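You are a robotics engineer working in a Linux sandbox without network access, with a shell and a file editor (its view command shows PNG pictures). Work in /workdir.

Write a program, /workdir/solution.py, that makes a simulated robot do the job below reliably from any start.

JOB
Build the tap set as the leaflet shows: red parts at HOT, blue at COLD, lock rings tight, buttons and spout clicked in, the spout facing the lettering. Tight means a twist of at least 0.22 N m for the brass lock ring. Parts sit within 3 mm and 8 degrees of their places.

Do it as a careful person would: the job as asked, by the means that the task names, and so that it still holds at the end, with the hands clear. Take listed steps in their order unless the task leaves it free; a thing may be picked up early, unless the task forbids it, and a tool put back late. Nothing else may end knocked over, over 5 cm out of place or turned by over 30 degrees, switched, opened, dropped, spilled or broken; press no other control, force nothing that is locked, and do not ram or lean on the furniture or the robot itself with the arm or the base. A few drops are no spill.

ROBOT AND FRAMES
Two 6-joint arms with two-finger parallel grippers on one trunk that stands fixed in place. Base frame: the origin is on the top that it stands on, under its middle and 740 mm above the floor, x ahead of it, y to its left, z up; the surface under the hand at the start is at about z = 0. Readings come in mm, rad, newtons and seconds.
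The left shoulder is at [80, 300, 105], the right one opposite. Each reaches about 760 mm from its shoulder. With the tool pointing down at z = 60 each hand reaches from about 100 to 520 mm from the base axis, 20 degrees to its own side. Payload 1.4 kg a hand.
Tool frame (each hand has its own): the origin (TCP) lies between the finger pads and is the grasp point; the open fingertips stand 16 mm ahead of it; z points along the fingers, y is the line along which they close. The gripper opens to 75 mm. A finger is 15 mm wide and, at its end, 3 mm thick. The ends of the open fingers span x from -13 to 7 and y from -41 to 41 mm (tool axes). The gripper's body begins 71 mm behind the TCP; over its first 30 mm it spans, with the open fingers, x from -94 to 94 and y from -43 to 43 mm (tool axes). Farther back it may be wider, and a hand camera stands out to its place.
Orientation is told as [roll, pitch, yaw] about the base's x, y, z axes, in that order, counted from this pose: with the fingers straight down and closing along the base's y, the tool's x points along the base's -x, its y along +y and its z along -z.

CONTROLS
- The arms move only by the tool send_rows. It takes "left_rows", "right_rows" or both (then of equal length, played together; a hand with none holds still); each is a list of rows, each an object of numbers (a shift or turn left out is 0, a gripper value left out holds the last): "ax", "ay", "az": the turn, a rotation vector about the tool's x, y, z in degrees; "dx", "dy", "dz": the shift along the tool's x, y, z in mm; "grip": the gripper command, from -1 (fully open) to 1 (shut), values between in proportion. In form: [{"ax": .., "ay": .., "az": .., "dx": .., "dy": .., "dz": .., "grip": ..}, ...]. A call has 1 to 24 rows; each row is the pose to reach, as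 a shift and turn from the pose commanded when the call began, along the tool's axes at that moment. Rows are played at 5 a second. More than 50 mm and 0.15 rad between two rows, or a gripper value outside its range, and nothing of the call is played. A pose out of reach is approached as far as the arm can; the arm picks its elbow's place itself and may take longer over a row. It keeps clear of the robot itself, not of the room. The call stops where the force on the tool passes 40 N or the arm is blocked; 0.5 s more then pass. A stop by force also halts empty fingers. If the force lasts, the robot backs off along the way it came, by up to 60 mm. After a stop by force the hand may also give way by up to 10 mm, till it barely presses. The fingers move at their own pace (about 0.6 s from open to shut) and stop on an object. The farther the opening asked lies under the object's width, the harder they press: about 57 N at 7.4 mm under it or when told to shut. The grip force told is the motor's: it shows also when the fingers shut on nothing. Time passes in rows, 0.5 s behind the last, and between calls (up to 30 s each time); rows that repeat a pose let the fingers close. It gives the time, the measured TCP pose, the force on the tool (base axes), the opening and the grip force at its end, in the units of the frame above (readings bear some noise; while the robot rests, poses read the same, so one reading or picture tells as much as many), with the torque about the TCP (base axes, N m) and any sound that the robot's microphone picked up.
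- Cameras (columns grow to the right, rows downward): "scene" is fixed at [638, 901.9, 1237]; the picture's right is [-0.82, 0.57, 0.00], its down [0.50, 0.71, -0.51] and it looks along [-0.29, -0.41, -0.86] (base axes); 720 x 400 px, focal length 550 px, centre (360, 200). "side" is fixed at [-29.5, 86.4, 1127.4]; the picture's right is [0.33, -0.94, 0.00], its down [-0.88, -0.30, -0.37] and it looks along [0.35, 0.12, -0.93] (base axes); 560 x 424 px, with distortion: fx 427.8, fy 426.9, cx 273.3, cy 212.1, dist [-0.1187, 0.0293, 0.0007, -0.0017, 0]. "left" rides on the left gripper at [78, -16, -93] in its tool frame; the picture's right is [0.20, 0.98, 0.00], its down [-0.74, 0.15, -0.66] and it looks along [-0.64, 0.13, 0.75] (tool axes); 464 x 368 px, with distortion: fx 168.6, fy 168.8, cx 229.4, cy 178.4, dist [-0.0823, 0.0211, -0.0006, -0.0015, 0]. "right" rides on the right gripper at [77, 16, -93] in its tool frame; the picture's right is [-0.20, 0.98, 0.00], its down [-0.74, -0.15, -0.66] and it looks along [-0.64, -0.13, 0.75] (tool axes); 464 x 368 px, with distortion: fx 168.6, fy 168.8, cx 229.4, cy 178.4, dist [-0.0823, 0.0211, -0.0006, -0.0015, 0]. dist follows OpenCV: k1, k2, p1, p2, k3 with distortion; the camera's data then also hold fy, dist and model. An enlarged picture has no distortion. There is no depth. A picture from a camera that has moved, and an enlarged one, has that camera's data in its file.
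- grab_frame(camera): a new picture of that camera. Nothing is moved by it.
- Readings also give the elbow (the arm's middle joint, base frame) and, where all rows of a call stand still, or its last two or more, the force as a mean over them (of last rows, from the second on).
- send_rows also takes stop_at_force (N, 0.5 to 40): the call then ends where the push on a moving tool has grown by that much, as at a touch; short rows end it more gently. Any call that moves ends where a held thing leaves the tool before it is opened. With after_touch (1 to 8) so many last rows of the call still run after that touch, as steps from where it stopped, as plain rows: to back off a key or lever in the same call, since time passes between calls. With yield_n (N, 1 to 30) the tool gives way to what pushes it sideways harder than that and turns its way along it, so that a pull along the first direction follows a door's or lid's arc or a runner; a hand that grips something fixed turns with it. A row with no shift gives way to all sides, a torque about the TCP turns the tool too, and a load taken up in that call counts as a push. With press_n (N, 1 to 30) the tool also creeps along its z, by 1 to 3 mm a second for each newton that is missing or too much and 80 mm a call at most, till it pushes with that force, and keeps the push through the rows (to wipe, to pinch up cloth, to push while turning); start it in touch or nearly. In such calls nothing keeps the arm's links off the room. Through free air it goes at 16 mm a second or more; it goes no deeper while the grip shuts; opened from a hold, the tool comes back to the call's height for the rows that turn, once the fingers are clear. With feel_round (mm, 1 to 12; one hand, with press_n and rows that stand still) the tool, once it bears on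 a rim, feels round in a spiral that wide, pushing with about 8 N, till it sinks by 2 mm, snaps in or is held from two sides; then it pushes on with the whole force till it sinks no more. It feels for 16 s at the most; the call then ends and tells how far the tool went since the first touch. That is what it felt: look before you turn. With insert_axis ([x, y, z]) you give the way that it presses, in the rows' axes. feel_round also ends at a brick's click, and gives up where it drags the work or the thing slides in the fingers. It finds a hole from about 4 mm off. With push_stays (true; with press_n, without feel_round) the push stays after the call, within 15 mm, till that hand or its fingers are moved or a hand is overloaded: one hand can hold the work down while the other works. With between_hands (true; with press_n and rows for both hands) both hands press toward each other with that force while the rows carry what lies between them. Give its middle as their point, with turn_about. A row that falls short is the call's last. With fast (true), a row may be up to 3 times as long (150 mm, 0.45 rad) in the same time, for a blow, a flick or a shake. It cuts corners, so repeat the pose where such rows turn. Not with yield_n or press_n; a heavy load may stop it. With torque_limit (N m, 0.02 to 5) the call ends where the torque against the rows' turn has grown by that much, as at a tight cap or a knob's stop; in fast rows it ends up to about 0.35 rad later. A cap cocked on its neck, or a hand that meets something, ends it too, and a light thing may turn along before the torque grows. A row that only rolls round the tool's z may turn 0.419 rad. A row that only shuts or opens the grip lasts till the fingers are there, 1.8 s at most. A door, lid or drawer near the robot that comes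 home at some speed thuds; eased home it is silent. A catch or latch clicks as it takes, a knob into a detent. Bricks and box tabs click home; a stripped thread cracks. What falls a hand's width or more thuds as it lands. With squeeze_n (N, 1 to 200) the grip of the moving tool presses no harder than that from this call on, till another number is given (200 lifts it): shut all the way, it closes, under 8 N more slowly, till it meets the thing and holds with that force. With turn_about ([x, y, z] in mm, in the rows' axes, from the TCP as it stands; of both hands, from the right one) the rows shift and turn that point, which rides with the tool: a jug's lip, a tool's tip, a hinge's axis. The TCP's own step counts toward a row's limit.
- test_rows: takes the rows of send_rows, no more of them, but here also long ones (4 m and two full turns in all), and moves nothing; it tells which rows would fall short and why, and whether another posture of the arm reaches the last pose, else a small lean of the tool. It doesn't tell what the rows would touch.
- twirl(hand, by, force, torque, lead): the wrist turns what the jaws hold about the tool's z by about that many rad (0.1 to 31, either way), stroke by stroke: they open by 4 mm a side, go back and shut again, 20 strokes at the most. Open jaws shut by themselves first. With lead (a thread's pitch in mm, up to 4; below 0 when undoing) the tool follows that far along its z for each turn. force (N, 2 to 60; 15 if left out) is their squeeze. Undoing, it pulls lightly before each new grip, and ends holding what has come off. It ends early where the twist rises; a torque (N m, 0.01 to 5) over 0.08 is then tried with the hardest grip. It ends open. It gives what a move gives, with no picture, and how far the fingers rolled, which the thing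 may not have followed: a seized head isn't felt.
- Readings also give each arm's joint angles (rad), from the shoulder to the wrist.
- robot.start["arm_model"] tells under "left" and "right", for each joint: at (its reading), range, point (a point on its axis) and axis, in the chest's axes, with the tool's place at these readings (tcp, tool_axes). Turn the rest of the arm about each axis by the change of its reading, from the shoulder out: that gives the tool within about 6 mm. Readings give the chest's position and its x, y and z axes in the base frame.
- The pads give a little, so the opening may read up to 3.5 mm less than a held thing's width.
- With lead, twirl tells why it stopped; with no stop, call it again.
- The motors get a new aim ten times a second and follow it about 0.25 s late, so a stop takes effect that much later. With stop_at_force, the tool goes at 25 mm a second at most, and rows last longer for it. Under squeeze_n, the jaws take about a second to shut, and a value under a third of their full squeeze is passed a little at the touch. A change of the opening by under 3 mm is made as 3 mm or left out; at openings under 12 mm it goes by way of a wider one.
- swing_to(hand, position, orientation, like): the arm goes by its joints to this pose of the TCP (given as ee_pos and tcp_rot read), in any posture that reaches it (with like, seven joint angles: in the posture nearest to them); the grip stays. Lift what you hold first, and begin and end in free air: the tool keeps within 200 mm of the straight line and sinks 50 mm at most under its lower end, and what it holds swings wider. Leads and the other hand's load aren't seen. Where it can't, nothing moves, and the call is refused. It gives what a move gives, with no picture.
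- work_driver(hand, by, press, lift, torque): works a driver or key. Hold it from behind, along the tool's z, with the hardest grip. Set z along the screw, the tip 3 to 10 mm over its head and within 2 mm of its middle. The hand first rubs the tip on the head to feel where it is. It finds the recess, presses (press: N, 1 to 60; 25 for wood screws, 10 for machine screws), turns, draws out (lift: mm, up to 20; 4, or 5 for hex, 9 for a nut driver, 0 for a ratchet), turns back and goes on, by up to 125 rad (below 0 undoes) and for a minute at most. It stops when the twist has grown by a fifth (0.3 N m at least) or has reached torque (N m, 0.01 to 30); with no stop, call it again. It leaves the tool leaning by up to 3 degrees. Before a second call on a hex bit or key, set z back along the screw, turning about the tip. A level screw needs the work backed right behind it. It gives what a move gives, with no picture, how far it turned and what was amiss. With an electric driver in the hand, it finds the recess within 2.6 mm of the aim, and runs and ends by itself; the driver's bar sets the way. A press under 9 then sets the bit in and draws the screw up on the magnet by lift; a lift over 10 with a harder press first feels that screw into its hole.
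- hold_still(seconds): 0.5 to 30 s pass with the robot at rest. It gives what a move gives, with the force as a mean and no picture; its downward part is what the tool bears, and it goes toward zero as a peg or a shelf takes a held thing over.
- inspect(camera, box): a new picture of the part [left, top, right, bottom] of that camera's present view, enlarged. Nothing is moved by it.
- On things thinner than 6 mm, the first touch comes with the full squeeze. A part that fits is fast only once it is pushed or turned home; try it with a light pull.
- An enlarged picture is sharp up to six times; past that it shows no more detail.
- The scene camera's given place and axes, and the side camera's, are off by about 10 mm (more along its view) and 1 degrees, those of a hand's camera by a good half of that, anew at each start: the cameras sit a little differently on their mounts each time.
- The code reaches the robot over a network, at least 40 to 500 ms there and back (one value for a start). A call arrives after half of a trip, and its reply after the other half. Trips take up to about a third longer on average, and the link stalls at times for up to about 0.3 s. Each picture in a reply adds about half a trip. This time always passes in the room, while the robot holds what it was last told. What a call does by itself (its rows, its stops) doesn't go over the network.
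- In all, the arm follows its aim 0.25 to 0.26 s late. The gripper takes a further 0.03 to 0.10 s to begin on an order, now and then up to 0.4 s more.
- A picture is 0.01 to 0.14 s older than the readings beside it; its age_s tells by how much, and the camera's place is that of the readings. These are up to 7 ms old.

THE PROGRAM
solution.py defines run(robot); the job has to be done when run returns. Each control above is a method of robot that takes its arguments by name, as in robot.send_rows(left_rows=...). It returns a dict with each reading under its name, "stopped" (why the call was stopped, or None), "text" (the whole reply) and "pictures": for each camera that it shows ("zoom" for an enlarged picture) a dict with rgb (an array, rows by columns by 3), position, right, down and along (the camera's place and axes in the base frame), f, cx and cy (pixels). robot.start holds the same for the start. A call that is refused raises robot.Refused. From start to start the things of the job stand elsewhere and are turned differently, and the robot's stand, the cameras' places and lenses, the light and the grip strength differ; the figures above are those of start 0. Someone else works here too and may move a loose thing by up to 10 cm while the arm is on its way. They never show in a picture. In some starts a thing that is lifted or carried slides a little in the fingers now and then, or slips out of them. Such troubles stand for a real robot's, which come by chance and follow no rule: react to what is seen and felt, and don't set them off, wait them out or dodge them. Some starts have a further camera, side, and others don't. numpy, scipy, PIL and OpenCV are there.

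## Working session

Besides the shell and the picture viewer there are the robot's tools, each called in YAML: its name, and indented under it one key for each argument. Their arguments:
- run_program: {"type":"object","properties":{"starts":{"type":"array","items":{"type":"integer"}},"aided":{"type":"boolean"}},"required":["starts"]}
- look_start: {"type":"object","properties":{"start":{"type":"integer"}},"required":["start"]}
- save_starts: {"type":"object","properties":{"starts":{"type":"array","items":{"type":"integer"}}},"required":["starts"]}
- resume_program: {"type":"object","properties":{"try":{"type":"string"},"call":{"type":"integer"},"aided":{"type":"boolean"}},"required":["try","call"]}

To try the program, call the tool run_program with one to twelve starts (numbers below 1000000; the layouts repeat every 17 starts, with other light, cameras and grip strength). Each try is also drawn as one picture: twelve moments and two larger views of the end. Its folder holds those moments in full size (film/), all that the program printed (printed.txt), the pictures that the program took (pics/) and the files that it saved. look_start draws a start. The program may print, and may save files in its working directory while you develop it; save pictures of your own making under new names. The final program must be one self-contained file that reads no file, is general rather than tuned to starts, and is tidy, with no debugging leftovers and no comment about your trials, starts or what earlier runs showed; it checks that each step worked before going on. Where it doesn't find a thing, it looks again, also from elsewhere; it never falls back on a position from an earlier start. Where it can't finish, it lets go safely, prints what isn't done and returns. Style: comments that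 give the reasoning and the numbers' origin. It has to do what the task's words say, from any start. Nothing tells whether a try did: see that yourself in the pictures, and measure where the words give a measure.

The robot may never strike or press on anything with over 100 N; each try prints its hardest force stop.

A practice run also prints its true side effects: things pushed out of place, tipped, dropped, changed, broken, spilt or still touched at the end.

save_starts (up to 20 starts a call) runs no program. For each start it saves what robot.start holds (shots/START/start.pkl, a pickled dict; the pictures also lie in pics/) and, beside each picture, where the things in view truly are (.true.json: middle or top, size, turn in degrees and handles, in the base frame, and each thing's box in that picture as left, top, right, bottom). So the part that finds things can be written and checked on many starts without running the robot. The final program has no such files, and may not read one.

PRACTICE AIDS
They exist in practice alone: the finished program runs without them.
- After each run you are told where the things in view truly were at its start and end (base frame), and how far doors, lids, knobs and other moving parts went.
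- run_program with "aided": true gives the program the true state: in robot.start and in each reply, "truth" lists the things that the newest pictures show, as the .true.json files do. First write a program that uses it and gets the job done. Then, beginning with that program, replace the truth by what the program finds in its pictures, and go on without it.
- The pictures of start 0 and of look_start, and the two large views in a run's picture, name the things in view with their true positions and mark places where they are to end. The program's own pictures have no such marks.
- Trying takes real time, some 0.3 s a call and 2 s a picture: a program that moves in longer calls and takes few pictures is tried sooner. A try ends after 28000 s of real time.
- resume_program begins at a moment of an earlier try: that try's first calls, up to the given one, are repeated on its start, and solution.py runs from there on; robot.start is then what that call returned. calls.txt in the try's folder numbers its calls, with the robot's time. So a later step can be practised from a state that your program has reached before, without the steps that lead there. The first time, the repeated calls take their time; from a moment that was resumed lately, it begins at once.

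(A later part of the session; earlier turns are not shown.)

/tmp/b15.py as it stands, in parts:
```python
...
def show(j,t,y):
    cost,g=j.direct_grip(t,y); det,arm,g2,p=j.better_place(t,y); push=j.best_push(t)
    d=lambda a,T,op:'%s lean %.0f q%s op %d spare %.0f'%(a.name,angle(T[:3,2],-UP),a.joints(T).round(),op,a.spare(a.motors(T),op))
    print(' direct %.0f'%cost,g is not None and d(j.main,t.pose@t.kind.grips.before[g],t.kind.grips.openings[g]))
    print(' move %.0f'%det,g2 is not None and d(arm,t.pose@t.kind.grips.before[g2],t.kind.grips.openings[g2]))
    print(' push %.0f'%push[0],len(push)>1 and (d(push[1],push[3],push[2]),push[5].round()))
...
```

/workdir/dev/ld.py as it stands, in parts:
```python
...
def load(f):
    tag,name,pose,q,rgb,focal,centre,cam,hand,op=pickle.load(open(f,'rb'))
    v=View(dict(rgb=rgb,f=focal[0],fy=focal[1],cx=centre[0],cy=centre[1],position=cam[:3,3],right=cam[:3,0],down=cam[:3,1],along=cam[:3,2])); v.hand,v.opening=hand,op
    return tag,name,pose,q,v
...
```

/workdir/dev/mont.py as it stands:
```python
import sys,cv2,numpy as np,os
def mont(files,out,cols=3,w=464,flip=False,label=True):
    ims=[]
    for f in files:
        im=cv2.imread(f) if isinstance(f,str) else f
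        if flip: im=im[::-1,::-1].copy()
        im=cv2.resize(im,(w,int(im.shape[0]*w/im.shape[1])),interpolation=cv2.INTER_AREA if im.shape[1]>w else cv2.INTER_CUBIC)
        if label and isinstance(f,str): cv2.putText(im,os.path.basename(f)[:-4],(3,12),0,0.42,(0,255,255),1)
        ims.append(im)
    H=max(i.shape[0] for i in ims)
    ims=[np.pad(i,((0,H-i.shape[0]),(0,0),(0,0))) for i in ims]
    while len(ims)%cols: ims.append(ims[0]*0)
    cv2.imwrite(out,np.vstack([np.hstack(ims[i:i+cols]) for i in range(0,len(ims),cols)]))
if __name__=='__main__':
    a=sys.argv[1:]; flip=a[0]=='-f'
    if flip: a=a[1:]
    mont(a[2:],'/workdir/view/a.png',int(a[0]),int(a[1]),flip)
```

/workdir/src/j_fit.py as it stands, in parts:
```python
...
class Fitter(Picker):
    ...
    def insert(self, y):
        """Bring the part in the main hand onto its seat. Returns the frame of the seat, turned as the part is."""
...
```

```bash
cd /workdir; cat src/b_things.py; python3 dev/mont.py 3 520 runs/067_start3012/{127_seen,333_seed,334_try,335_seen,336_held,342_on}.jpg 2>&1 | tail -1; ls runs/067_start3012/33*
```

```text
# ----------------------------------------------------------------------------------------------
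# Models of the hand and of the things; their sizes are measured in enlarged pictures
# ----------------------------------------------------------------------------------------------

# The finger's sections from its root to its tip, for the finger on the +y side with its pad at y = 0.
FINGER = [(-92, 9, 3.2, 29, -66), (-92, 8.2, 2.8, 25, -58), (-62, 7.8, 2.5, 22.6, -55), (-25.8, 7.4, -0.4, 6.3, -15.2),
          (-7.1, 7.7, -0.4, 1.75, 9.7), (-4, 5.5, -0.4, 1.7, 11.7)]
TIP = 14.0      # the fingers touch a table this far ahead of the TCP, a little beyond what is seen of them
HULL = [*FINGER[:2], *FINGER[3:5], (*FINGER[4][:4], TIP)]      # as it meets things: the notch in its back gives no room
MIRROR = np.diag([1.0, -1.0, 1.0, 1.0])
BODY = block(-92, 12, -43, 43, -130, -68, DARK)
CAMERA = block(64, 100, -32, 32, -120, -82, DARK)
WRIST = block(-90, 2, -45, 45, -215, -130, DARK)
LIMB = lathe([(0, -50), (55, -50), (55, 300), (0, 300)], DARK, 12)


@functools.lru_cache(64)
def fingers(opening, sections=len(FINGER)):
    finger = prism(FINGER[-sections:], DARK).moved(shift(y=opening / 2))
    return finger + finger.moved(MIRROR)


def hand_parts(hand, opening):
    return [(fingers(round(opening, 1)), hand), (BODY, hand)]


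# The deck's frame: the origin on its top at the middle seat, x away from the lettering, y toward HOT.
DECK_HEIGHT, SEAT_HEIGHT, SEAT_PITCH = 56.3, 13.0, 100.0
SEAT = lathe([(9.5, 0), (13.55, 0), (13.55, SEAT_HEIGHT), (9.5, SEAT_HEIGHT), (9.5, 0)], BRASS)
DECK = (block(-58.1, 49.5, -159.8, 159.8, -17.4, 0, CREAM)
        + block(-58.1, 49.5, -159.8, -142, -DECK_HEIGHT, -17.4, CREAM)
        + block(-58.1, 49.5, 142, 159.8, -DECK_HEIGHT, -17.4, CREAM)
        + SEAT.moved(shift(y=-SEAT_PITCH)) + SEAT + SEAT.moved(shift(y=SEAT_PITCH)))


def valve_shape(colour):
    body = [(0, 0), (8.1, 0), (8.9, 0.8), (8.9, 7.9), (8.9, 22), (12.5, 22), (12.5, 25), (7, 25), (7, 31.9), (5, 34),
            (5, 44), (0, 44)]
    return (lathe(body, [colour] * 3 + [BRASS] * 4 + [colour] * 2 + [BRASS] * 2, 32)
            + prism([(-3.5, 3.5, -3.5, 3.5, 44), (-3.5, 3.5, -3.5, 3.5, 63.8), (-2.6, 2.6, -2.6, 2.6, 66.3)], BRASS)
            + lathe([(2.6, 66.3), (2.6, 75.2), (1.8, 76), (0, 76)], BRASS, 16))


def ring_shape():
    return lathe([(16, 0), (17.8, 0), (18, 15), (17, 16), (7.6, 16), (7.6, 13), (14, 13), (14, 0), (16, 0)], BRASS)


def bell_shape():
    outside = [(23, 0), (27, 0), (27, 2.9), (22.4, 5.9), (22.5, 22), (20.8, 27.5), (18.7, 32.3), (16.4, 35),
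               (13.4, 36.7), (5.5, 38)]
    inside = [(5.5, 35.5), (12, 34.5), (15, 32.8), (17, 30.5), (19.5, 24), (20, 0), (23, 0)]
    return lathe(outside + inside, CHROME)


def handle_shape():
    hub = [(5.3, 0), (10.2, 0), (10.2, 6.5), (14.8, 7.1), (16.9, 12.9), (16.7, 16.9), (14.6, 21.5), (9.3, 22.5),
           (5.4, 22.5)]
    hole = [[(-k, -k, z), (k, -k, z), (k, k, z), (-k, k, z)]
            for k, z in ((5.5, 22.5), (3.7, 22.5), (3.7, 1.2), (4.7, 0), (5.5, 0))]
    # The flat top mirrors other things than the shoulder round it, so it counts as another metal, with an edge.
    shape = lathe(hub, [GOLD] * 7 + [BRASS], 32) + Shape((np.array(hole, float), [BRASS] + [GOLD] * 3))
    arm = lathe([(3.9, 13), (5.6, 23.6), (5.2, 25.4), (4, 27), (2.2, 28), (0, 28.3)], CHROME, 16)
    arm = arm.moved(shift(z=14.2) @ turn('y', 90))
    return sum((arm.moved(turn('z', a)) for a in (0, 90, 180, 270)), shape)


def button_shape(colour):
    return lathe([(0, 10), (2.7, 10), (2.7, 1), (3.7, 0), (8.5, 0), (8.5, 11), (7.2, 12.5), (0, 12.5)], colour, 32)


def collar_shape():
    return lathe([(20, 0), (27, 0), (27, 8.9), (18.9, 14), (14.05, 14), (14.05, 0), (20, 0)], GOLD)


SPOUT_RISE, SPOUT_BEND, SPOUT_ARC = 81.7, 39.5, 148.3


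def along_spout(degrees):
    """The frame on the spout's tube this far round its bend, with z along the tube."""
    return shift(x=-SPOUT_BEND, z=SPOUT_RISE) @ turn('y', -np.asarray(degrees, float)) @ shift(x=SPOUT_BEND)


def spout_shape():
    spigot = [(0, 0), (7.7, 0)] + [(8.9, z) for z in (1.2, 6.2, 7.8, 13.2, 14.8, 21)]      # with two rubber rings
    foot = lathe(spigot + [(16.3, 21), (16.3, 23), (10.5, 27), (10.5, SPOUT_RISE)],
                 [BRASS] * 3 + [DARK, BRASS] * 2 + [CHROME] * 4, 24)
    circle = carry(turn('z', np.arange(24) * 15), [(10.5, 0, 0)])[:, 0]
    bend = Shape((carry(along_spout(np.linspace(0, SPOUT_ARC, 15)), circle), CHROME))
    nozzle = lathe([(10.5, 0), (12, 0), (12, 14.3), (0, 14.3)], GOLD, 24).moved(along_spout(SPOUT_ARC))
    return foot + bend + nozzle


def across(z, turns=36):
    """Pinches across a part's axis at this height: frames whose y is the line along which fingers close."""
    return shift(z=z) @ turn('z', np.arange(turns) * 360 / turns)


# The tool's poses in the part's frame before and after the fingers shut, their openings then, and a cost.
Grips = collections.namedtuple('Grips', 'before after openings widths costs')


class Kind:
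    """A kind of thing. Its frame has the origin in the middle of its underside, and z up as it is fitted.

    period: the turn about z after which it looks the same, 0 for a round one.
    pinches: where it can be taken, as (frames, width, cost).
    least_bite: how far past a pinch the fingertips have to reach.
    rests: the ways in which it lies still on a table, as (tilt about x, turn about its own z); the usual one first.
    over, home: its height above the deck while it is aimed, and once it is fitted.
    proud: how far above home it may stand when it has entered its seat but is not yet pushed in.
    """

    def __init__(self, name, shape, period, pinches=(), rests=((0, 0),), over=0.0, home=0.0, proud=2.5, least_bite=2):
        self.name, self.shape, self.period, self.pinches = name, shape, period, pinches
        self.over, self.home, self.proud, self.least_bite = over, home, proud, least_bite
        self.rests = [self.grounded(turn('x', x) @ turn('z', z) @ shift(*-shape.middle)) for x, z in rests]
        self.turns = turn('z', np.arange(0, 360, period if 0 < period < 360 else 10))

    def grounded(self, pose):
        """This pose, raised or lowered till the thing touches the table."""
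        return shift(z=-lowest(pose, self.shape.quads[:, 0])) @ pose

    def seen_resting(self, pose, eye, level):
        """This pose, moved along the line of sight, which a picture tells least, till it rests at this level."""
        way = carry(pose, self.shape.middle) - eye
        return shift(*way * (level + self.grounded(pose)[2, 3] - pose[2, 3]) / way[2]) @ pose

    def falls(self):
        """For each whole degree of tilt at which the part may be let go on the table, the tilt at which it comes
        to rest: it rolls the way in which its weight sinks. The opening fingers may nudge it by 8 degrees."""
        tilts, corners = np.arange(181), self.shape.quads[:, 0] - cloud(self.shape, 1.2).mean(axis=0)
        heights, ends = -lowest(turn('x', tilts) @ turn('z', 45), corners), np.minimum(tilts + 8, 180)
        for _ in tilts:
            around = np.clip(ends + [[-1], [0], [1]], 0, 180)
            ends = around[heights[around].argmin(axis=0), tilts]
        return ends

    def grips(self):
        """All grips that take the part at a pinch and touch it nowhere else. The tips reach 2 to 11 mm past the
        pinch and may be 4 mm off its middle, to get at a part that is hemmed in; a deep bite in the middle is
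        safest. As last resorts, the fingers open less, or one finger of the wide open hand draws a squat, round
        part to the other."""
        choices = np.arange(-180, 180, 7.5), np.linspace(self.least_bite, 11, 4), (-4, 0, 4)
        pitch, bite, aside = np.array(list(itertools.product(*choices))).T
        points, found = cloud(self.shape, self.shape.radius / 12), []
        heights, backs, outsides = np.array([(z, x, y) for x, _, _, y, z in HULL]).T
        for frames, width, cost in self.pinches:
            far, is_round = (75 - width) / 2 - 6, self.period == 0
            styles = [(opening_for(width), 0, 0)]      # the opening, how far the part is drawn, and a cost
            styles += [(round(width + 9), 0, 25)] * is_round + [(75, -far, 60), (75, far, 60)] * (is_round and far > 8)
            for frame in frames:
                tools = frame @ turn('y', -pitch) @ DOWN @ shift(x=aside, z=bite - TIP)
                x, y, z = np.moveaxis(carry(inv(tools), points), -1, 0)
                swept = opening_for(width) / 2 + np.interp(z, heights, outsides) + 2
                beside = (np.abs(y) > width / 2 + 1) & (np.abs(y) < swept)
                fouled = beside & (z < TIP + 1) & (x < 10) & (x > np.interp(z, heights, backs) - 2)
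                free = ~np.any(fouled | (z < heights[0] + 6), axis=1)
                for opening, drawn, risk in styles:
                    costs = cost + risk + 2.5 * (11 - bite) + 7 * np.abs(aside)
                    found.append((*np.broadcast_arrays(opening, width, drawn, costs[free]), tools[free]))
        openings, widths, drawn, costs, tools = map(np.concatenate, zip(*found))
        return Grips(tools @ shift(y=drawn), tools, openings, widths, costs)


def opening_for(width):
    return np.minimum(np.round(width + 16), 75)


ANY_WAY_UP = (0, 0), (90, 0), (180, 0)
COLOURS = ('red', RED), ('blue', BLUE)
RED_VALVE, BLUE_VALVE = VALVES = tuple(
    Kind(name + ' valve', valve_shape(colour), 90, [(across(56, 4), 7, 0), (across(61, 4), 7, 20)],
         rests=((0, 0), (80.3, 0), (101.2, 0)), over=24, home=-8.3) for name, colour in COLOURS)
# The valve's top pin ends 68 mm above the deck, so parts that go over it are aimed from a little higher.
RING = Kind('lock ring', ring_shape(), 0, [(across(9), 36, 0)], rests=ANY_WAY_UP, over=76, home=9.2)
BELL = Kind('bell cover', bell_shape(), 0, [(across(19), 45, 0), (across(1.5, 12), 54, 40)],
            rests=((0, 0), (103, 0), (180, 0)), over=76)
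HANDLE = Kind('cross handle', handle_shape(), 90,
              [(across(15.5, 4), 56.6, 0), (turn('z', 45) @ across(15.5, 4), 33.4, 20)],
              rests=((0, 0), (45, 45), (180, 0)), over=76, home=38, least_bite=5)
RED_BUTTON, BLUE_BUTTON = BUTTONS = tuple(
    Kind(name + ' button', button_shape(colour), 0, [(across(8, 72), 17, 0)],
         rests=ANY_WAY_UP, over=76, home=60, proud=4.5) for name, colour in COLOURS)
COLLAR = Kind('collar', collar_shape(), 0, [(across(6.5), 54, 0)], rests=ANY_WAY_UP, over=36)
SPOUT = Kind('spout', spout_shape(), 360,
             [(across(z, 24), 21, 0) for z in (55, 75)]
             + [(along_spout(a) @ across(0, 24), 21, a / 4) for a in range(15, 140, 20)],
             rests=((93, 0), (-93, 0)), over=26, home=-8, proud=14)
# Before it is pushed home, the spout stands a little higher and leans to its nozzle as far as the seat lets it.
LOOSE_SPOUT = shift(z=SPOUT.home + 12) @ turn('y', -3.6) @ shift(z=-11)
BLOCK = Kind('block', block(-35, 35, -100, 100, 0, 26, WOOD), 180)
HOLE_FLOOR, HOLE_LEAN = 5.0, 3.0      # the block's holes: mm over the table, degrees of play for the spout
LEAFLET = Kind('leaflet', prism([(-210, 210, -96.5, 96, 0), (-210, 210, 90, 96.5, 265)], CREAM), 360)


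def in_hole(place, yaw):
    """The pose of the spout in a hole of the block, where it leans to its nozzle."""
    return shift(*place[:2], HOLE_FLOOR) @ turn('z', yaw) @ turn('y', -HOLE_LEAN)


class Thing:
    def __init__(self, kind, pose, fallen=False):
        self.kind, self.shape, self.pose, self.fallen, self.fitted = kind, kind.shape, pose, fallen, False

    @property
    def level(self):
        """The height of what it rests on."""
        return self.pose[2, 3] - self.kind.grounded(self.pose)[2, 3]

    @property
    def middle(self):
        return carry(self.pose, self.shape.middle)

    @property
    def in_block(self):
        return self.kind is SPOUT and self.pose[2, 2] > 0.99 and self.level < 2 * HOLE_FLOOR
AttributeError: 'NoneType' object has no attribute 'shape'
runs/067_start3012/330.pkl
runs/067_start3012/331.pkl
runs/067_start3012/331_try.jpg
runs/067_start3012/332.pkl
runs/067_start3012/333.pkl
runs/067_start3012/334.pkl
runs/067_start3012/334_try.jpg
runs/067_start3012/335.pkl
runs/067_start3012/335_seen.jpg
runs/067_start3012/336.pkl
runs/067_start3012/336_held.jpg
runs/067_start3012/337.pkl
runs/067_start3012/337_held.jpg
runs/067_start3012/338.pkl
runs/067_start3012/338_seat.jpg
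runs/067_start3012/339.pkl
runs/067_start3012/339_seat.jpg
```

```bash
cd /workdir; cat src/c_fit.py src/f_search.py src/d_colour.py
```

```text
# ----------------------------------------------------------------------------------------------
# Fitting a shape to the edges in pictures
# ----------------------------------------------------------------------------------------------

GOOD_FIT = 0.42      # the share of a shape's edges that a right fit finds is 0.5 to 0.8, a wrong one mostly under 0.35
RANDOM = np.random.default_rng(0)


def slopes(view):
    """The picture's change along its columns and rows, in lightness and two colour channels."""
    if not hasattr(view, 'slopes'):
        lab = cv2.cvtColor(view.rgb.astype(np.float32) / 255, cv2.COLOR_RGB2Lab)
        lab = cv2.GaussianBlur(lab, (0, 0), 0.9)
        view.slopes = [cv2.Sobel(lab, cv2.CV_32F, dx, 1 - dx, ksize=3) / 8 for dx in (1, 0)]
        view.grain = np.median(norm(view.slopes[0][::3, ::3], axis=-1))
    return view.slopes


def sample(image, pixels):
    flat = pixels.reshape(-1, 1, 2).astype(np.float32)
    parts = [cv2.remap(image, flat[k:k + 30000], None, cv2.INTER_LINEAR) for k in range(0, len(flat), 30000)]
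    return np.concatenate(parts).reshape(pixels.shape[:-1] + image.shape[2:])


def look_up(view, image, pixels, *layer):
    column, row = np.moveaxis(np.clip(np.round(pixels), 0, view.size - 1).astype(int), -1, 0)
    return image[(*layer, row, column)]


def contrast(view, pixels, normals):
    """From 0 to 1, how clearly an edge with this normal runs through these pixels (None: through each); and the
    picture's slope over that edge."""
    gx, gy = (g if pixels is None else sample(g, pixels) for g in slopes(view))
    nx, ny = normals[..., :1], normals[..., 1:]
    over, along = (np.sqrt(np.einsum('...i,...i', g, g)) for g in (gx * nx + gy * ny, gy * nx - gx * ny))
    clear = np.maximum(over - along - 1.5 * view.grain, 0)
    return clear / (clear + 2.0), over      # 2 Lab units a pixel: a weak but plain edge


def in_sight(view, points, others):
    """Which points lie in the picture and behind none of the others, given as (shape, pose)."""
    seen = view.inside(view.project(points))
    for shape, pose in others:
        back = inv(pose)
        seen[seen] = ~shape.hides(carry(back, view.eye), carry(back, points[seen]))
    return seen


def edge_normals(view, points, tangents):
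    pixels = view.project(points)
    t = unit(view.project(points + 0.1 * tangents) - pixels)
    return pixels, np.stack([-t[..., 1], t[..., 0]], axis=-1)


class Marks:
    """A shape's edges as one view should show them, and the picture's edges near each of them."""

    def __init__(self, shape, pose, view, reach, others=()):
        self.view = view
        spacing = max(2.5 / view.scale(carry(pose, shape.middle)), shape.radius / 45)
        numbers, along = shape.edges(carry(inv(pose), view.eye), spacing)
        seen = in_sight(view, carry(pose, shape.marks(numbers, along)[0]), others)
        self.numbers, self.along, self.spacing = numbers[seen], along[seen], spacing
        self.points, tangents = shape.marks(self.numbers, self.along)
        world = carry(pose, self.points)
        self.pixels, self.normals = edge_normals(view, world, tangents @ pose[:3, :3].T)
        self.scale = view.focal[0] / ((world - view.eye) @ view.pose[:3, 2])      # pixels a millimetre
        self.spread = np.hypot(reach * self.scale, 0.6)[:, None]
        self.offsets = self.strength = np.zeros((0, 1))
        if seen.any():
            span = min(3 * self.spread.max(), 40.0)
            steps = np.arange(-span, span, 0.7)
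            normals = self.normals[:, None]
            clear, slope = contrast(view, self.pixels[:, None] + steps[:, None] * normals, normals)
            a, b, c = slope[:, :-2], slope[:, 1:-1], slope[:, 2:]
            self.offsets = steps[1:-1] + 0.7 * np.clip((a - c) / np.minimum(2 * (a - 2 * b + c), -1e-6), -0.5, 0.5)
            self.strength = np.where((b > a) & (b >= c), clear[:, 1:-1], 0)

    def moves(self, pose, points=None):
        """How far each mark crosses its edge, in pixels, when the shape takes this pose."""
        world = carry(pose, self.points if points is None else points)
        return np.sum((self.view.project(world) - self.pixels) * self.normals, axis=-1)

    def match(self, moves):
        """For each mark the mean offset of the edges near it, and from 0 to 1 how sure that match is."""
        weights = self.strength * np.exp(-0.5 * ((self.offsets - moves[:, None]) / self.spread) ** 2)
        total = weights.sum(axis=1)
        return (weights * self.offsets).sum(axis=1) / (total + 1e-9), total / (total + 0.15)

    @property
    def weights(self):
        # Marks within some 3 mm share their errors: 0.1 mm of the shape and 0.4 pixels of the picture.
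        return min(self.spacing / 3, 1) / ((0.1 * self.scale) ** 2 + 0.4 ** 2)


class Fit:
    """The pose in which a shape's edges lie on those of the pictures, near a guess.

    slack gives the guess's errors (3 mm and 3 degrees along the shape's own axes, or a 6 x 6 matrix of
    their inverse covariance); reaches the distances in mm over which edges are matched, pass by pass.
    """

    def __init__(self, shape, guess, views, slack, reaches=(1.5, 0.8, 0.4, 0.2), others=(), past_hand=True):
        prior = np.diag(1 / np.square(slack)) if np.ndim(slack) == 1 else slack
        nudges = np.array([step(v) for v in 0.05 * np.eye(6)])
        self.pose = guess
        for reach in reaches:
            self.marks = [Marks(shape, self.pose, view, reach, [*others, *view.own() * past_hand]) for view in views]
            jacobians = [m.moves(self.pose @ nudges).T / 0.05 for m in self.marks]
            x, back = np.zeros(6), gap(self.pose, guess)
            for _ in range(6):
                self.information, pull, hits = np.zeros((6, 6)), prior @ back, []
                for m, J in zip(self.marks, jacobians):
                    offsets, sure = m.match(J @ x)
                    weighted = J.T * sure * m.weights
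                    self.information += weighted @ J
                    pull += weighted @ offsets
                    hits.append(sure)
                x = np.linalg.solve(self.information + prior, pull)
            self.pose = self.pose @ step(x)
        hits = np.concatenate(hits)
        self.quality = hits.sum() / (len(hits) + 5)


def finest(fits):
    return max(fits, key=lambda fit: fit.quality)


def edge_scores(shape, pose, offsets, view, tolerance, others=()):
    """For each shift of the pose (mm, base axes): the mean contrast within a tolerance (mm) of its edges."""
    scale = view.scale(carry(pose, shape.middle))
    points, tangents = shape.marks(*shape.edges(carry(inv(pose), view.eye), max(3 / scale, shape.radius / 20)))
    seen = in_sight(view, carry(pose, points), others)
    points = carry(pose, points[seen])
    normals = edge_normals(view, points, tangents[seen] @ pose[:3, :3].T)[1]
    sectors = np.round(heading(normals) / 22.5).astype(int) % 8
    pixels = view.project(points + offsets[:, None])
    values = look_up(view, edge_maps(view, int(min(tolerance * scale, 12))), pixels, sectors) * view.inside(pixels)
    return values.sum(axis=1) / (len(points) + 5)


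def best_fit(shape, guesses, offsets, view, slack, tolerance=0.8, others=(), tries=2):
    """The best of the fits that begin where the guesses, shifted by the offsets, meet the most edges."""
    found = []
    for guess in guesses:
        scores = edge_scores(shape, guess, offsets, view, tolerance, [*others, *view.own()])
        found.append((scores.max(), shift(*offsets[scores.argmax()]) @ guess))
    reaches = tolerance * np.array([1.6, 1.0, 0.6])
    starts = sorted(found, key=lambda pair: -pair[0])[:tries]
    return finest(Fit(shape, pose, [view], slack, (*reaches, 0.3, 0.2), others) for _, pose in starts)


def likeliest_fit(shape, guess, about, spread, view, others=()):
    """The best fit near a guess that may be off by a step of about this spread at the frame 'about'. Fits are
    begun at random, farther out if none is good; a pose that is less likely has to fit better."""
    to_shape = lever(inv(about) @ guess)
    slack, fits = inv(to_shape @ np.diag(spread) ** 2 @ to_shape.T), []
    reaches = shape.radius ** 0.5 * np.array([0.35, 0.2, 0.1, 0.05])

    def merit(fit):
        return fit.quality - 0.035 * norm(gap(about, fit.pose @ inv(guess) @ about) / spread)

    for width in (1.0, 2.0, 3.5):
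        for size in np.linspace(0, width, int(20 + shape.radius)):
            start = about @ step(RANDOM.normal(size=6) * spread * size) @ inv(about) @ guess
            fits.append(Fit(shape, start, [view], slack, reaches, others))
        if max(fits, key=merit).quality > GOOD_FIT + 0.13:
            break
    return Fit(shape, max(fits, key=merit).pose, [view], slack, (0.5, 0.3, 0.2), others)


def edge_maps(view, radius):
    """For eight directions of an edge, the best contrast within this many pixels."""
    maps = view.__dict__.setdefault('edge_maps', {})
    if 0 not in maps:
        normals = turn('z', np.arange(8) * 22.5)[:, :2, 0].astype(np.float32)
        maps[0] = np.array([contrast(view, None, normal)[0] for normal in normals])
    if radius not in maps:
        disc = cv2.getStructuringElement(cv2.MORPH_ELLIPSE, (2 * radius + 1,) * 2)
        maps[radius] = np.array([cv2.dilate(m, disc) for m in maps[0]])
    return maps[radius]


def grid(*spans):
    """All combinations of the values from -extent to extent, for each (extent, spacing)."""
    return np.array(list(itertools.product(*(np.arange(-(e // s), e // s + 1) * s for e, s in spans))), float)
# ----------------------------------------------------------------------------------------------
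# Telling things in pictures
# ----------------------------------------------------------------------------------------------

def climb(score, poses, about, spread):
    """The best poses, best first, that random steps lead to from these. The steps turn about a point of the
    shape and shrink from the given spread; score(poses, size) is told their size, from 1 down."""
    scores = score(poses, 1.0)
    for kept, size in ((400, 1.0), (300, 0.8), (150, 0.6), (80, 0.45), (40, 0.3), (20, 0.2), (10, 0.12)):
        steps = RANDOM.normal(size=(kept, 6000 // kept, 6)) * spread * size
        steps[:, 0] = 0
        tried = poses[np.argsort(-scores)[:kept], None] @ shift(*about) @ step(steps) @ shift(*-np.array(about))
        scores = score(tried.reshape(-1, 4, 4), size).reshape(kept, -1)
        poses, scores = tried[np.arange(kept), scores.argmax(axis=1)], scores.max(axis=1)
    return poses[np.argsort(-scores)]


def deck_guesses(view):
    """Poses of the deck for any three brass patches that stand evenly in a row."""
    places, widths = blobs(view, coloured(view, BRASS) & (tones(view)[..., 0] > 0.6), DECK_HEIGHT + 7)
    places = places[(widths > 16) & (widths < 42) & (norm(places - view.eye, axis=1) < 600)]
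    for (a, b), c, half in itertools.product(itertools.combinations(places, 2), places, (90, 270)):
        if abs(norm(a - b) - 2 * SEAT_PITCH) < 40 and norm(c - (a + b) / 2) < 12:
            yield shift(*((a + b + c) / 3 - 7 * UP)) @ turn('z', heading(b - a) + half)


def lettering(view, deck):
    """Above 0 if the lettering in front of the outer seats is red toward the deck's +y and blue toward its -y."""
    marks, total = grid((8, 1), (12, 1), (0, 1)) + [-44, 0, 0], 0
    for side in (1, -1):
        pixels = view.project(carry(deck @ shift(y=side * SEAT_PITCH), marks))
        red, blue = (np.sum(look_up(view, coloured(view, ink), pixels) * view.inside(pixels)) for ink in (RED, BLUE))
        total += side * (red - blue)
    return total


def find_leaflet(covers, deck):
    """The leaflet stands behind the deck and is much lighter than the table: its pose and that contrast,
    from pairs of points just inside and outside its foot and the lower parts of its sides."""
    x, slope = np.linspace(-195, 195, 14), np.array([0, 0.575, 0.818])
    pairs = [((u, -96.5, 0) + 9 * slope, (u, -106, 0)) for u in x]
    pairs += [((side * 201, -96.5, 0) + up * slope, (side * 219, -96.5, 0) + up * slope)
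              for side in (-1, 1) for up in (15, 30, 45, 60, 75, 90)]

    def score(poses, _):
        points, total = carry(poses, np.reshape(pairs, (-1, 3))), 0
        for cover in covers:
            pixels = cover.view.project(points)
            light, seen = look_up(cover.view, tones(cover.view)[..., 2], pixels), cover.shows(points, pixels)
            total += np.mean(np.clip(light[:, ::2] - light[:, 1::2], -0.3, 0.3) * seen[:, ::2] * seen[:, 1::2], axis=1)
        return total / len(covers)

    x, y, yaw = RANDOM.uniform([140, -450, -130], [480, 450, -50], (30000, 3)).T
    best = climb(score, shift(deck[0, 3] + x, deck[1, 3] + y) @ turn('z', yaw), (0, -96.5, 0), [25, 5, 0, 0, 0, 2.5])[0]
    return best, score(best[None], 0)[0]


# Frames along the spout, from its spigot to its nozzle.
TUBE = np.concatenate([shift(z=[5, 14, 34, 47, 60, 73]), along_spout(np.arange(5, 145, 19)),
                       along_spout(SPOUT_ARC) @ shift(z=[4, 10])])
TUBE_RADII = np.r_[8.9, 8.9, [10.5] * 12, 12, 12]


def spouts_on(view, ray, count=50000):
    """Poses of the spout with some part of its tube on this ray, lying flat or leaning on something."""
    yaws, rolls = RANDOM.uniform(0, 360, (2, count))
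    rolls = np.where(np.arange(count) % 3, rolls, rolls // 180 * 180 + RANDOM.normal(0, 8, count))
    poses = turn('z', yaws) @ turn('x', RANDOM.normal(90, 14, count)) @ turn('z', rolls)
    points = carry(poses, TUBE[:, :3, 3])
    anchors = points[np.arange(count), RANDOM.integers(len(TUBE), size=count)]
    heights = anchors[:, 2] - points[..., 2].min(axis=1) + 9 + RANDOM.exponential(4, count)
    return shift(*(view.on_ray(ray, heights) - anchors).T) @ poses


def find_standing(holder, view, others):
    """The best fit of the spout standing in one of the block's three holes."""
    holes = carry(holder, grid((0, 1), (68, 68), (0, 1)))
    guesses = np.concatenate([in_hole(hole, np.arange(0, 360, 5)) for hole in holes])
    offsets = grid((10, 2), (10, 2), (8, 8))
    return best_fit(SPOUT.shape, guesses, offsets, view, [3, 3, 3, 0.1, 0.1, 5], 1.5, others, tries=4)


def find_spout(cover, heights, poses, spread=1.0):
    """The best poses of the spout near these, and the score of the first: edges along both sides of its
    tube, gold at both its ends, and none of it inside the table or another thing."""
    view = cover.view
    gold = coloured(view, GOLD).astype(np.float32)

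    def score(poses, size):
        points = carry(poses, TUBE[:, :3, 3])
        scale = view.scale(np.median(points[:, 8], axis=0))
        sight = unit(points - view.eye)
        aside = np.cross(TUBE[:, :3, 2] @ np.swapaxes(poses[:, :3, :3], 1, 2), sight)
        one, other = (view.project(points + side * TUBE_RADII[:, None] * unit(aside)) for side in (1, -1))
        sectors, middles = np.round(heading(one - other) / 22.5).astype(int) % 8, (one + other) / 2
        maps, seen = edge_maps(view, int(min(3.5 * size * scale + 0.5, 12))), cover.shows(points, middles)
        a, b = look_up(view, maps, one, sectors), look_up(view, maps, other, sectors)
        colour = np.where(seen, look_up(view, cv2.GaussianBlur(gold, (0, 0), (2 + 3 * size) * scale), middles), 0.25)
        # Seen end-on, or with one leg behind the other, several places on the tube would claim the same pixels.
        edges = np.mean(np.where(seen, (a + b + np.minimum(a, b)) / 3, 0.15) * norm(aside, axis=-1), axis=1)
        apart = np.clip(np.abs(np.sum(poses[:, :3, 1] * sight[:, 8], axis=1)) / 0.3, 0.5, 1)
        floors = heights.at(points, 0) * (np.arange(len(TUBE)) > 1)      # the spigot may stand in a hole
        free = points[..., 2] - floors - TUBE_RADII
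        misplaced = 0.08 * np.clip(-free - 5, 0, 15).mean(axis=1) + 0.01 * np.maximum(free.min(axis=1) - 8, 0)
        ends, middle = colour[:, [0, 1, -2, -1]].mean(axis=1), colour[:, 3:-3].mean(axis=1)
        return apart * (edges + 0.3 * ends) - 0.1 * middle - misplaced

    poses = climb(score, poses, SPOUT.shape.middle, spread * np.array([4, 6, 4, 6, 4, 6]))
    return poses, score(poses[:1], 0.12)[0]


def refit_spout(cover, heights, guess, others):
    """The best fit of the spout within some 10 mm and 10 degrees of a guess."""
    about = shift(*SPOUT.shape.middle)
    poses = find_spout(cover, heights, guess @ about @ step(RANDOM.normal(size=(8000, 6)) * 5) @ inv(about), 0.6)[0]
    return finest(Fit(SPOUT.shape, pose, [cover.view], [4] * 6, (2, 1.2, 0.7, 0.4), others) for pose in poses[:3])


def find_resting(kind, rest, view, ray, level, others, span=21.0):
    """The best fit of a thing that rests in this way on a surface, with its middle near this ray."""
    place = view.on_ray(ray, level + carry(rest, kind.shape.middle)[2])
    period = kind.period if abs(rest[2, 2]) > 0.99 else 360
    guesses = shift(*place[:2], level) @ turn('z', np.arange(0, period or 1, 6 if kind is BLOCK else 10)) @ rest
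    stride = span / 14
    offsets = grid((span, stride), (span, stride), (0, 1))
    # The block is held level firmly, since its long edges would outvote a weaker hold.
    tilt = 0.08 if kind is BLOCK else 1.0 if rest[2, 2] > 0.99 else 4.0
    return best_fit(kind.shape, guesses, offsets, view, [3, 3, 3, tilt, tilt, 5], 0.8 * stride, others)
# ----------------------------------------------------------------------------------------------
# Colours
# ----------------------------------------------------------------------------------------------

def tones(view):
    """Warmth (red against blue), greenness and lightness of each pixel. As logarithms, shade has no
    effect on the first two."""
    if not hasattr(view, 'tones'):
        r, g, b = np.moveaxis(np.log(cv2.GaussianBlur(view.rgb.astype(np.float32), (0, 0), 0.8) + 8), -1, 0)
        view.tones = np.stack([r - b, g - (r + b) / 2, (r + g + b) / 3], axis=-1)
    return view.tones


def coloured(view, material):
    """The pixels that may show this material. Warmth and greenness are about 1.0 and -0.4 for red, -0.8
    and -0.1 for blue, 0.8 and 0.2 for brass, 0.4 and 0.14 for gold, and near 0 for the table and chrome."""
    warm, green, _ = np.moveaxis(tones(view), -1, 0)
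    if material == RED:
        return (warm > 0.35) & (green < -0.14)
    if material == BLUE:
        return warm < -0.45
    if material in (BRASS, GOLD):
        return (warm > 0.22) & (green > 0.12 * warm)
    return (warm > 0.3) & (np.abs(green) < 0.15) if material == WOOD else np.abs(warm) < 0.35


def appearance(view, shape, pose, others):
    """How much of a shape's near side is in sight, and the share of the right colour on that one of its
    materials which has the least."""
    points, faces = shape.scatter(900)
    eye, materials = carry(inv(pose), view.eye), shape.materials[faces]
    near = (np.sum(unit(eye - points) * shape.normals[faces], axis=1) > 0.3) & ~shape.hides(eye, points)
    points = carry(pose, points)
    seen = near & in_sight(view, points, others)
    pixels = view.project(points)
    picks = [(m, seen & (materials == m)) for m in set(materials) - {DARK}]
    shares = [look_up(view, coloured(view, m), pixels[pick]).mean() for m, pick in picks if pick.sum() > 4]
    return seen.sum() / near.sum(), min(shares, default=0.0)


def blobs(view, mask, z):
    """The patches of a mask: their middles (base frame) if they lie at height z, and their widths in mm."""
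    count, _, stats, middles = cv2.connectedComponentsWithStats(mask.astype(np.uint8))
    keep = (stats[:, cv2.CC_STAT_AREA] >= 6) & (np.arange(count) > 0)
    if not keep.any():
        return np.zeros((0, 3)), np.zeros(0)
    places = view.at_height(middles[keep], z)
    depth = (places - view.eye) @ view.pose[:3, 2]
    # Toward the picture's rim a pixel covers less of a thing than at its centre.
    areas = stats[keep, cv2.CC_STAT_AREA] * (depth / view.focal[0]) ** 2 * depth / norm(places - view.eye, axis=1)
    return places, np.sqrt(areas * 4 / np.pi)
```

```bash
cd /workdir; cat dev/ld.py; cat src/b_shapes.py src/e_room.py; cat > /tmp/h1.py <<'E'
import sys; sys.path.insert(0,'/workdir/dev')
from ld import *
import pickle,draw
ims=[]
for n in (127,334,335,336,342,386):
    D=pickle.load(open(f'/workdir/runs/067_start3012/{n:03d}.pkl','rb'))
    im=D['view']['rgb'][::-1,::-1,::-1]; ims.append(np.ascontiguousarray(im))
draw.show(ims,3,560)
E
python3 /tmp/h1.py
```

```text
import sys,pickle,glob; sys.path.insert(0,'/workdir/dev'); sys.path.insert(0,'/workdir')
from draw import *
def load(f):
    tag,name,pose,q,rgb,focal,centre,cam,hand,op=pickle.load(open(f,'rb'))
    v=View(dict(rgb=rgb,f=focal[0],fy=focal[1],cx=centre[0],cy=centre[1],position=cam[:3,3],right=cam[:3,0],down=cam[:3,1],along=cam[:3,2])); v.hand,v.opening=hand,op
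    return tag,name,pose,q,v
K={k.name:k for k in (RED_VALVE,BLUE_VALVE,RING,BELL,HANDLE,RED_BUTTON,BLUE_BUTTON,COLLAR,SPOUT,BLOCK)}
K['leaflet']=LEAFLET
def load2(f):
    D=pickle.load(open(f,'rb')); v=View(D['view']); v.hand,v.opening=D['view']['hand'],D['view']['opening']
    D['standing']=[(POLE,np.eye(4)),(FOOT,shift(60,300)),(FOOT,shift(60,-300))]+[(K[n].shape,p) for n,p in D['things']]+[(DECK,D['deck'])]
    return D,v
class R0:
    def __init__(s,n): s.start=pickle.load(open(f'/workdir/shots/{n%17}/start.pkl','rb'))
def job(run,number):
    j=Fitter(R0(int(run.split('start')[1]))); D,v=load2(f'/workdir/runs/{run}/{number:03d}.pkl'); F=pickle.load(open(f'/workdir/runs/{run}/found.pkl','rb'))
    j.deck=D['deck']; j.choose(j.arms[int(j.deck[1,3]<0)])
    for a,e in zip(j.arms,F[2]): a.set_errors(e)
    j.things=[Thing(K[n],p) for n,p in D['things']]
    for t in j.things:
        g=gap(j.deck,t.pose); t.fitted=abs(g[0])<0.01 and min(abs(g[1]-y) for y in (-100,0,100))<0.01
    return j,D,v
Arm.allows=lambda *a:True
# ----------------------------------------------------------------------------------------------
# Shapes
# ----------------------------------------------------------------------------------------------

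CREAM, WOOD, BRASS, GOLD, CHROME, RED, BLUE, DARK = range(8)      # the materials


class Shape:
    """A surface of quadrilaterals, made of skins. A skin is a stack of rings of corners, each ring
    counterclockwise seen from the next, with the material of each band between two rings."""

    def __init__(self, *skins):
        self.skins = skins
        quads, materials, ends, sides = [], [], [], []
        for rings, paint in skins:
            after = np.roll(rings, -1, axis=1)
            index = sum(map(len, quads)) + np.arange(rings[1:, :, 0].size).reshape(len(rings) - 1, -1)
            quads.append(np.stack([rings[:-1], after[:-1], after[1:], rings[1:]], axis=2).reshape(-1, 4, 3))
            materials.append(np.repeat(np.broadcast_to(paint, len(index)), index.shape[1]))
            # Each edge's two ends and the faces on its two sides: first the edges round the rings, then those between.
            for pair in (rings[1:-1], after[1:-1]), (rings[:-1], rings[1:]):
                ends.append(np.stack(pair, axis=2).reshape(-1, 2, 3))
            for pair in (index[:-1], index[1:]), (np.roll(index, 1, axis=1), index):
                sides.append(np.stack(pair, axis=2).reshape(-1, 2))
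        self.quads, self.materials, self.ends, self.sides = map(np.concatenate, (quads, materials, ends, sides))
        faces = np.cross(self.quads[:, 2] - self.quads[:, 0], self.quads[:, 3] - self.quads[:, 1])
        self.areas, self.normals, self.middles = norm(faces, axis=1) / 2, unit(faces), self.quads.mean(axis=1)
        one, other = self.sides.T
        self.sharp = angle(self.normals[one], self.normals[other]) > 28
        self.sharp |= self.materials[one] != self.materials[other]
        self.sharp &= (self.materials[one] != DARK) | (self.materials[other] != DARK)      # these creases do not show
        corners = self.quads.reshape(-1, 3)
        self.low, self.high = corners.min(axis=0), corners.max(axis=0)
        self.middle, self.radius = (self.low + self.high) / 2, norm(self.high - self.low) / 2

    def __add__(self, other):
        return Shape(*self.skins, *other.skins)

    def moved(self, T):
        order = 1 if np.linalg.det(T) > 0 else -1
        return Shape(*((carry(T, rings[:, ::order]), paint) for rings, paint in self.skins))

    def facing(self, eye):
        return np.sum((eye - self.middles) * self.normals, axis=1) > 0

    def hides(self, eye, points):
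        """Which points lie behind the surface, seen from the eye."""
        hidden = np.zeros(len(points), bool)
        rays = points - eye
        rays = rays - 0.6 * unit(rays)      # a point must not be hidden by the face that it lies on
        near = norm(np.cross(unit(rays), self.middle - eye), axis=1) < self.radius
        quads = self.quads[self.facing(eye)] - eye
        if near.any() and len(quads):
            # A ray meets a face where it is a sum of the rays to its corners with no negative share.
            walls = np.cross(np.roll(quads, -1, axis=1), quads)
            within = np.all(walls.astype(np.float32) @ rays[near].T.astype(np.float32) >= 0, axis=1)
            normals = self.normals[self.facing(eye)]
            behind = normals @ rays[near].T < np.sum(normals * quads.mean(axis=1), axis=1)[:, None]
            hidden[near] = np.any(within & behind, axis=0)
        return hidden

    def edges(self, eye, spacing):
        """Marks on the outline and the creases in sight: the number of the edge and the place along it."""
        front = self.facing(eye)[self.sides]
        chosen = np.flatnonzero((front[:, 0] != front[:, 1]) | (front[:, 0] & self.sharp))
        a, b = np.moveaxis(self.ends[chosen], 1, 0)
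        lengths = norm(np.cross(b - a, unit(a - eye)), axis=1)
        total = np.cumsum(lengths)
        places = np.arange(spacing / 2, total[-1], spacing)
        k = np.searchsorted(total, places)
        numbers, along = chosen[k], 1 - (total[k] - places) / lengths[k]
        seen = ~self.hides(eye, self.marks(numbers, along)[0])
        return numbers[seen], along[seen]

    def marks(self, numbers, along):
        a, b = np.moveaxis(self.ends[numbers], 1, 0)
        return a + (b - a) * along[:, None], unit(b - a)

    def scatter(self, count):
        """Points spread evenly over the surface, with the number of the face that each lies on."""
        total = np.cumsum(self.areas)
        faces = np.searchsorted(total, (np.arange(count) + 0.5) * total[-1] / count)
        u, v = (np.arange(count)[:, None] * [0.7549, 0.5698] % 1).T[..., None]      # an even 2-D sequence
        a, b, c, d = np.moveaxis(self.quads[faces], 1, 0)
        return (a + (b - a) * u) * (1 - v) + (d + (c - d) * u) * v, faces


def lathe(outline, paint, corners=40):
    """A turned body, from its (radius, height) outline drawn upward on the outside."""
    a = np.arange(corners) * 2 * np.pi / corners
    r, z = np.array(outline, float).T[..., None]
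    return Shape((np.stack([r * np.cos(a), r * np.sin(a), z + 0 * a], axis=-1), paint))


def prism(sections, paint):
    """A body with flat sides, from its (x from, x to, y from, y to, z) sections, closed at both ends."""
    rings = [[(x0, y0, z), (x1, y0, z), (x1, y1, z), (x0, y1, z)] for x0, x1, y0, y1, z in sections]
    caps = [np.tile(np.mean(ring, axis=0), (4, 1)) for ring in (rings[0], rings[-1])]
    return Shape((np.array([caps[0], *rings, caps[1]], float), paint))


def block(x0, x1, y0, y1, z0, z1, paint):
    return prism([(x0, x1, y0, y1, z0), (x0, x1, y0, y1, z1)], paint)
# ----------------------------------------------------------------------------------------------
# Room to move
# ----------------------------------------------------------------------------------------------

@functools.lru_cache(64)
def cloud(shape, spacing):
    return shape.scatter(int(shape.areas.sum() / spacing ** 2))[0]


def dense(shape, pose):
    return carry(pose, cloud(shape, 1.2 if shape.radius < 180 else 2.5))


@functools.lru_cache(64)
def hand_cloud(opening):
    """Points on the hand, densest at the fingertips, which come nearest to things."""
    corners = prism(HULL, DARK).skins[0][0][1:-1]
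    rails = [np.linspace(a, b, n).reshape(-1, 3) for a, b, n in zip(corners[:-1], corners[1:], (2, 12, 7, 2))]
    tip = np.linspace(corners[-2:, :2].reshape(-1, 3), corners[-2:, :1:-1].reshape(-1, 3), 2).reshape(-1, 3)
    finger = np.vstack([*rails, tip, corners.mean(axis=1)]) + [0, opening / 2, 0]
    # The bulky parts count 4 mm larger than they are, since they are farther from what the camera measures.
    lattice = grid((1, 0.5), (1, 0.5), (1, 1))
    bulk = [shape.middle + (shape.high - shape.low + 8) / 2 * lattice for shape in (BODY, CAMERA, WRIST)]
    return np.vstack([finger, finger * [1, -1, 1], *bulk])


class Heights:
    """The height of whatever stands at each place, for keeping clear of it."""

    CELL, CORNER, SIZE = 2.0, np.array([-300.0, -1100.0]), (650, 1100)

    def __init__(self, things, below=np.inf):
        self.maps = {0: np.zeros(self.SIZE, np.float32)}
        for shape, pose in things:
            points = dense(shape, pose)
            points = points[points[:, 2] < below]
            np.maximum.at(self.maps[0], self.cells(points), points[:, 2].astype(np.float32))

    def cells(self, points):
        index = np.clip(((points[..., :2] - self.CORNER) / self.CELL).astype(int), 0, np.subtract(self.SIZE, 1))
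        return index[..., 0], index[..., 1]

    def at(self, points, margin):
        """The greatest height within this margin of each point."""
        if margin not in self.maps:
            disc = cv2.getStructuringElement(cv2.MORPH_ELLIPSE, (2 * int(margin / self.CELL) + 1,) * 2)
            self.maps[margin] = cv2.dilate(self.maps[0], disc)
        return self.maps[margin][self.cells(points)]

    def distances(self, points):
        """How far each point is, along the table, from the nearest thing."""
        bare = (self.maps[0] == 0).astype(np.uint8)
        return self.CELL * cv2.distanceTransform(bare, cv2.DIST_L2, 5)[self.cells(points)]

    def clearance(self, poses, points, margin):
        """For each pose, how far the lowest of the points stays over what is within the margin."""
        placed = carry(poses, points)
        return np.min(placed[..., 2] - self.at(placed, margin), axis=-1)

    def shows(self, eyes, points):
        """Whether nothing stands between each eye and each point."""
        ways = unit(eyes[..., None, :] - points)
        between = (points + ways * d for d in (8, 16, 28, 42, 60, 80, 110, 150))
        return np.all([self.at(p, 2) <= p[..., 2] + 2 for p in between], axis=0)


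class Undercut:
    """Heights for fingertips that may reach under the deck's plate, which begins 39 mm over the table."""

    def __init__(self, heights, things):
        self.high, self.low = heights, Heights(things, 37)

    def at(self, points, margin):
        return np.where(points[..., 2] < 33, self.low.at(points, margin), self.high.at(points, margin))


class Cover:
    """What the known things hide in a view, in cells of 0.01 rad, with a rim of one cell for their errors."""

    def __init__(self, view, things):
        self.view, self.cell = view, view.focal[0] / 100
        self.depth = np.full((view.size[::-1] / self.cell).astype(int) + 1, 1e4, np.float32)
        points = np.vstack([dense(*thing) for thing in things])
        pixels = view.project(points)
        seen = view.inside(pixels, 0)
        np.minimum.at(self.depth, self.cells(pixels[seen]), norm(points[seen] - view.eye, axis=1).astype(np.float32))
        self.depth = cv2.erode(self.depth, np.ones((3, 3)))

    def cells(self, pixels):
        index = (np.clip(pixels, 0, self.view.size - 1) / self.cell).astype(int)
        return index[..., 1], index[..., 0]

    def shows(self, points, pixels):
        return self.view.inside(pixels) & (norm(points - self.view.eye, axis=-1) < self.depth[self.cells(pixels)] + 12)


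def arm_depths(arm, poses, heights):
    """For each pose of the hand, how deep the arm's links (35 mm in radius) reach into what stands below them."""
    bones = arm.bones(poses)
    return np.max(heights.at(bones, 36) + 35 - bones[..., 2], axis=-1)


def plan_route(arm, goal, heights, points, unseen):
    """True poses from where the arm is to the goal that keep these points (tool axes) and the arm well clear, also
    of parts not yet seen, which may stand 'unseen' mm high."""
    def depths(poses, margin):
        return np.maximum(-heights.clearance(poses, points, margin), arm_depths(arm, poses, heights))

    ends = np.array([arm.pose, goal])
    a, b = joints = arm.joints(ends)
    folded = arm.joints(arm.around(0, 200, 270, 35))
    shares = np.r_[0:1:6j, 1.08:1.92:13j, 2:3:6j]
    refused = []
    for boldness in (1, 2, 3):
        # Two waypoints: each end drawn some way toward a high, folded posture, and a little at random.
        draws = RANDOM.random((160, 2, 8))
        draws[0, :, :2] = 0
        vias = joints + draws[..., :1] * (folded - joints) * [0, 1, 1, 1, 0.7, 0]
        vias += boldness * draws[..., 1:2] * (draws[..., 2:] - 0.5) * [20, 30, 30, 30, 20, 0]
        vias[1:] = np.clip(vias[1:], *(arm.limits + [8, -8]).T)
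        knots = np.concatenate([np.tile(a, (len(vias), 1, 1)), vias, np.tile(b, (len(vias), 1, 1))], axis=1)
        poses = arm.chain(np.maximum(1 - np.abs(shares[:, None] - np.arange(4)), 0) @ knots)[0]
        lengths = norm(np.diff(carry(poses, [(0, 0, 0), (0, 0, -150)]), axis=1), axis=-1).mean(axis=-1)
        # The arm trails and cuts corners by up to 20 mm.
        lack = (np.maximum(depths(poses, 6) + 10, 0) + 0.15 * np.maximum(depths(poses, 24) + 10, 0)
                + 0.5 * np.maximum(5 - arm.room(poses), 0) + 0.03 * np.maximum(unseen + 10 - lowest(poses, points), 0))
        costs = np.sum(lengths * (1 + (lack[:, 1:] + lack[:, :-1]) / 2), axis=1)
        ways = [np.concatenate([arm.joint_way(A, B) for A, B in zip(best[:-1], best[1:])])
                for best in arm.chain(knots[np.argsort(costs)[:5]])[0]]
        ways = [way for way in ways if depths(way, 6).max() < max(depths(ends, 6).max() + 3, 0)]
        for way in ways:
            if arm.allows(way):
                return way
        refused += ways
    if refused:      # the robot then leaves out only what it must
        return refused[0]
    raise Trouble('the %s arm finds no free way' % arm.name)
```

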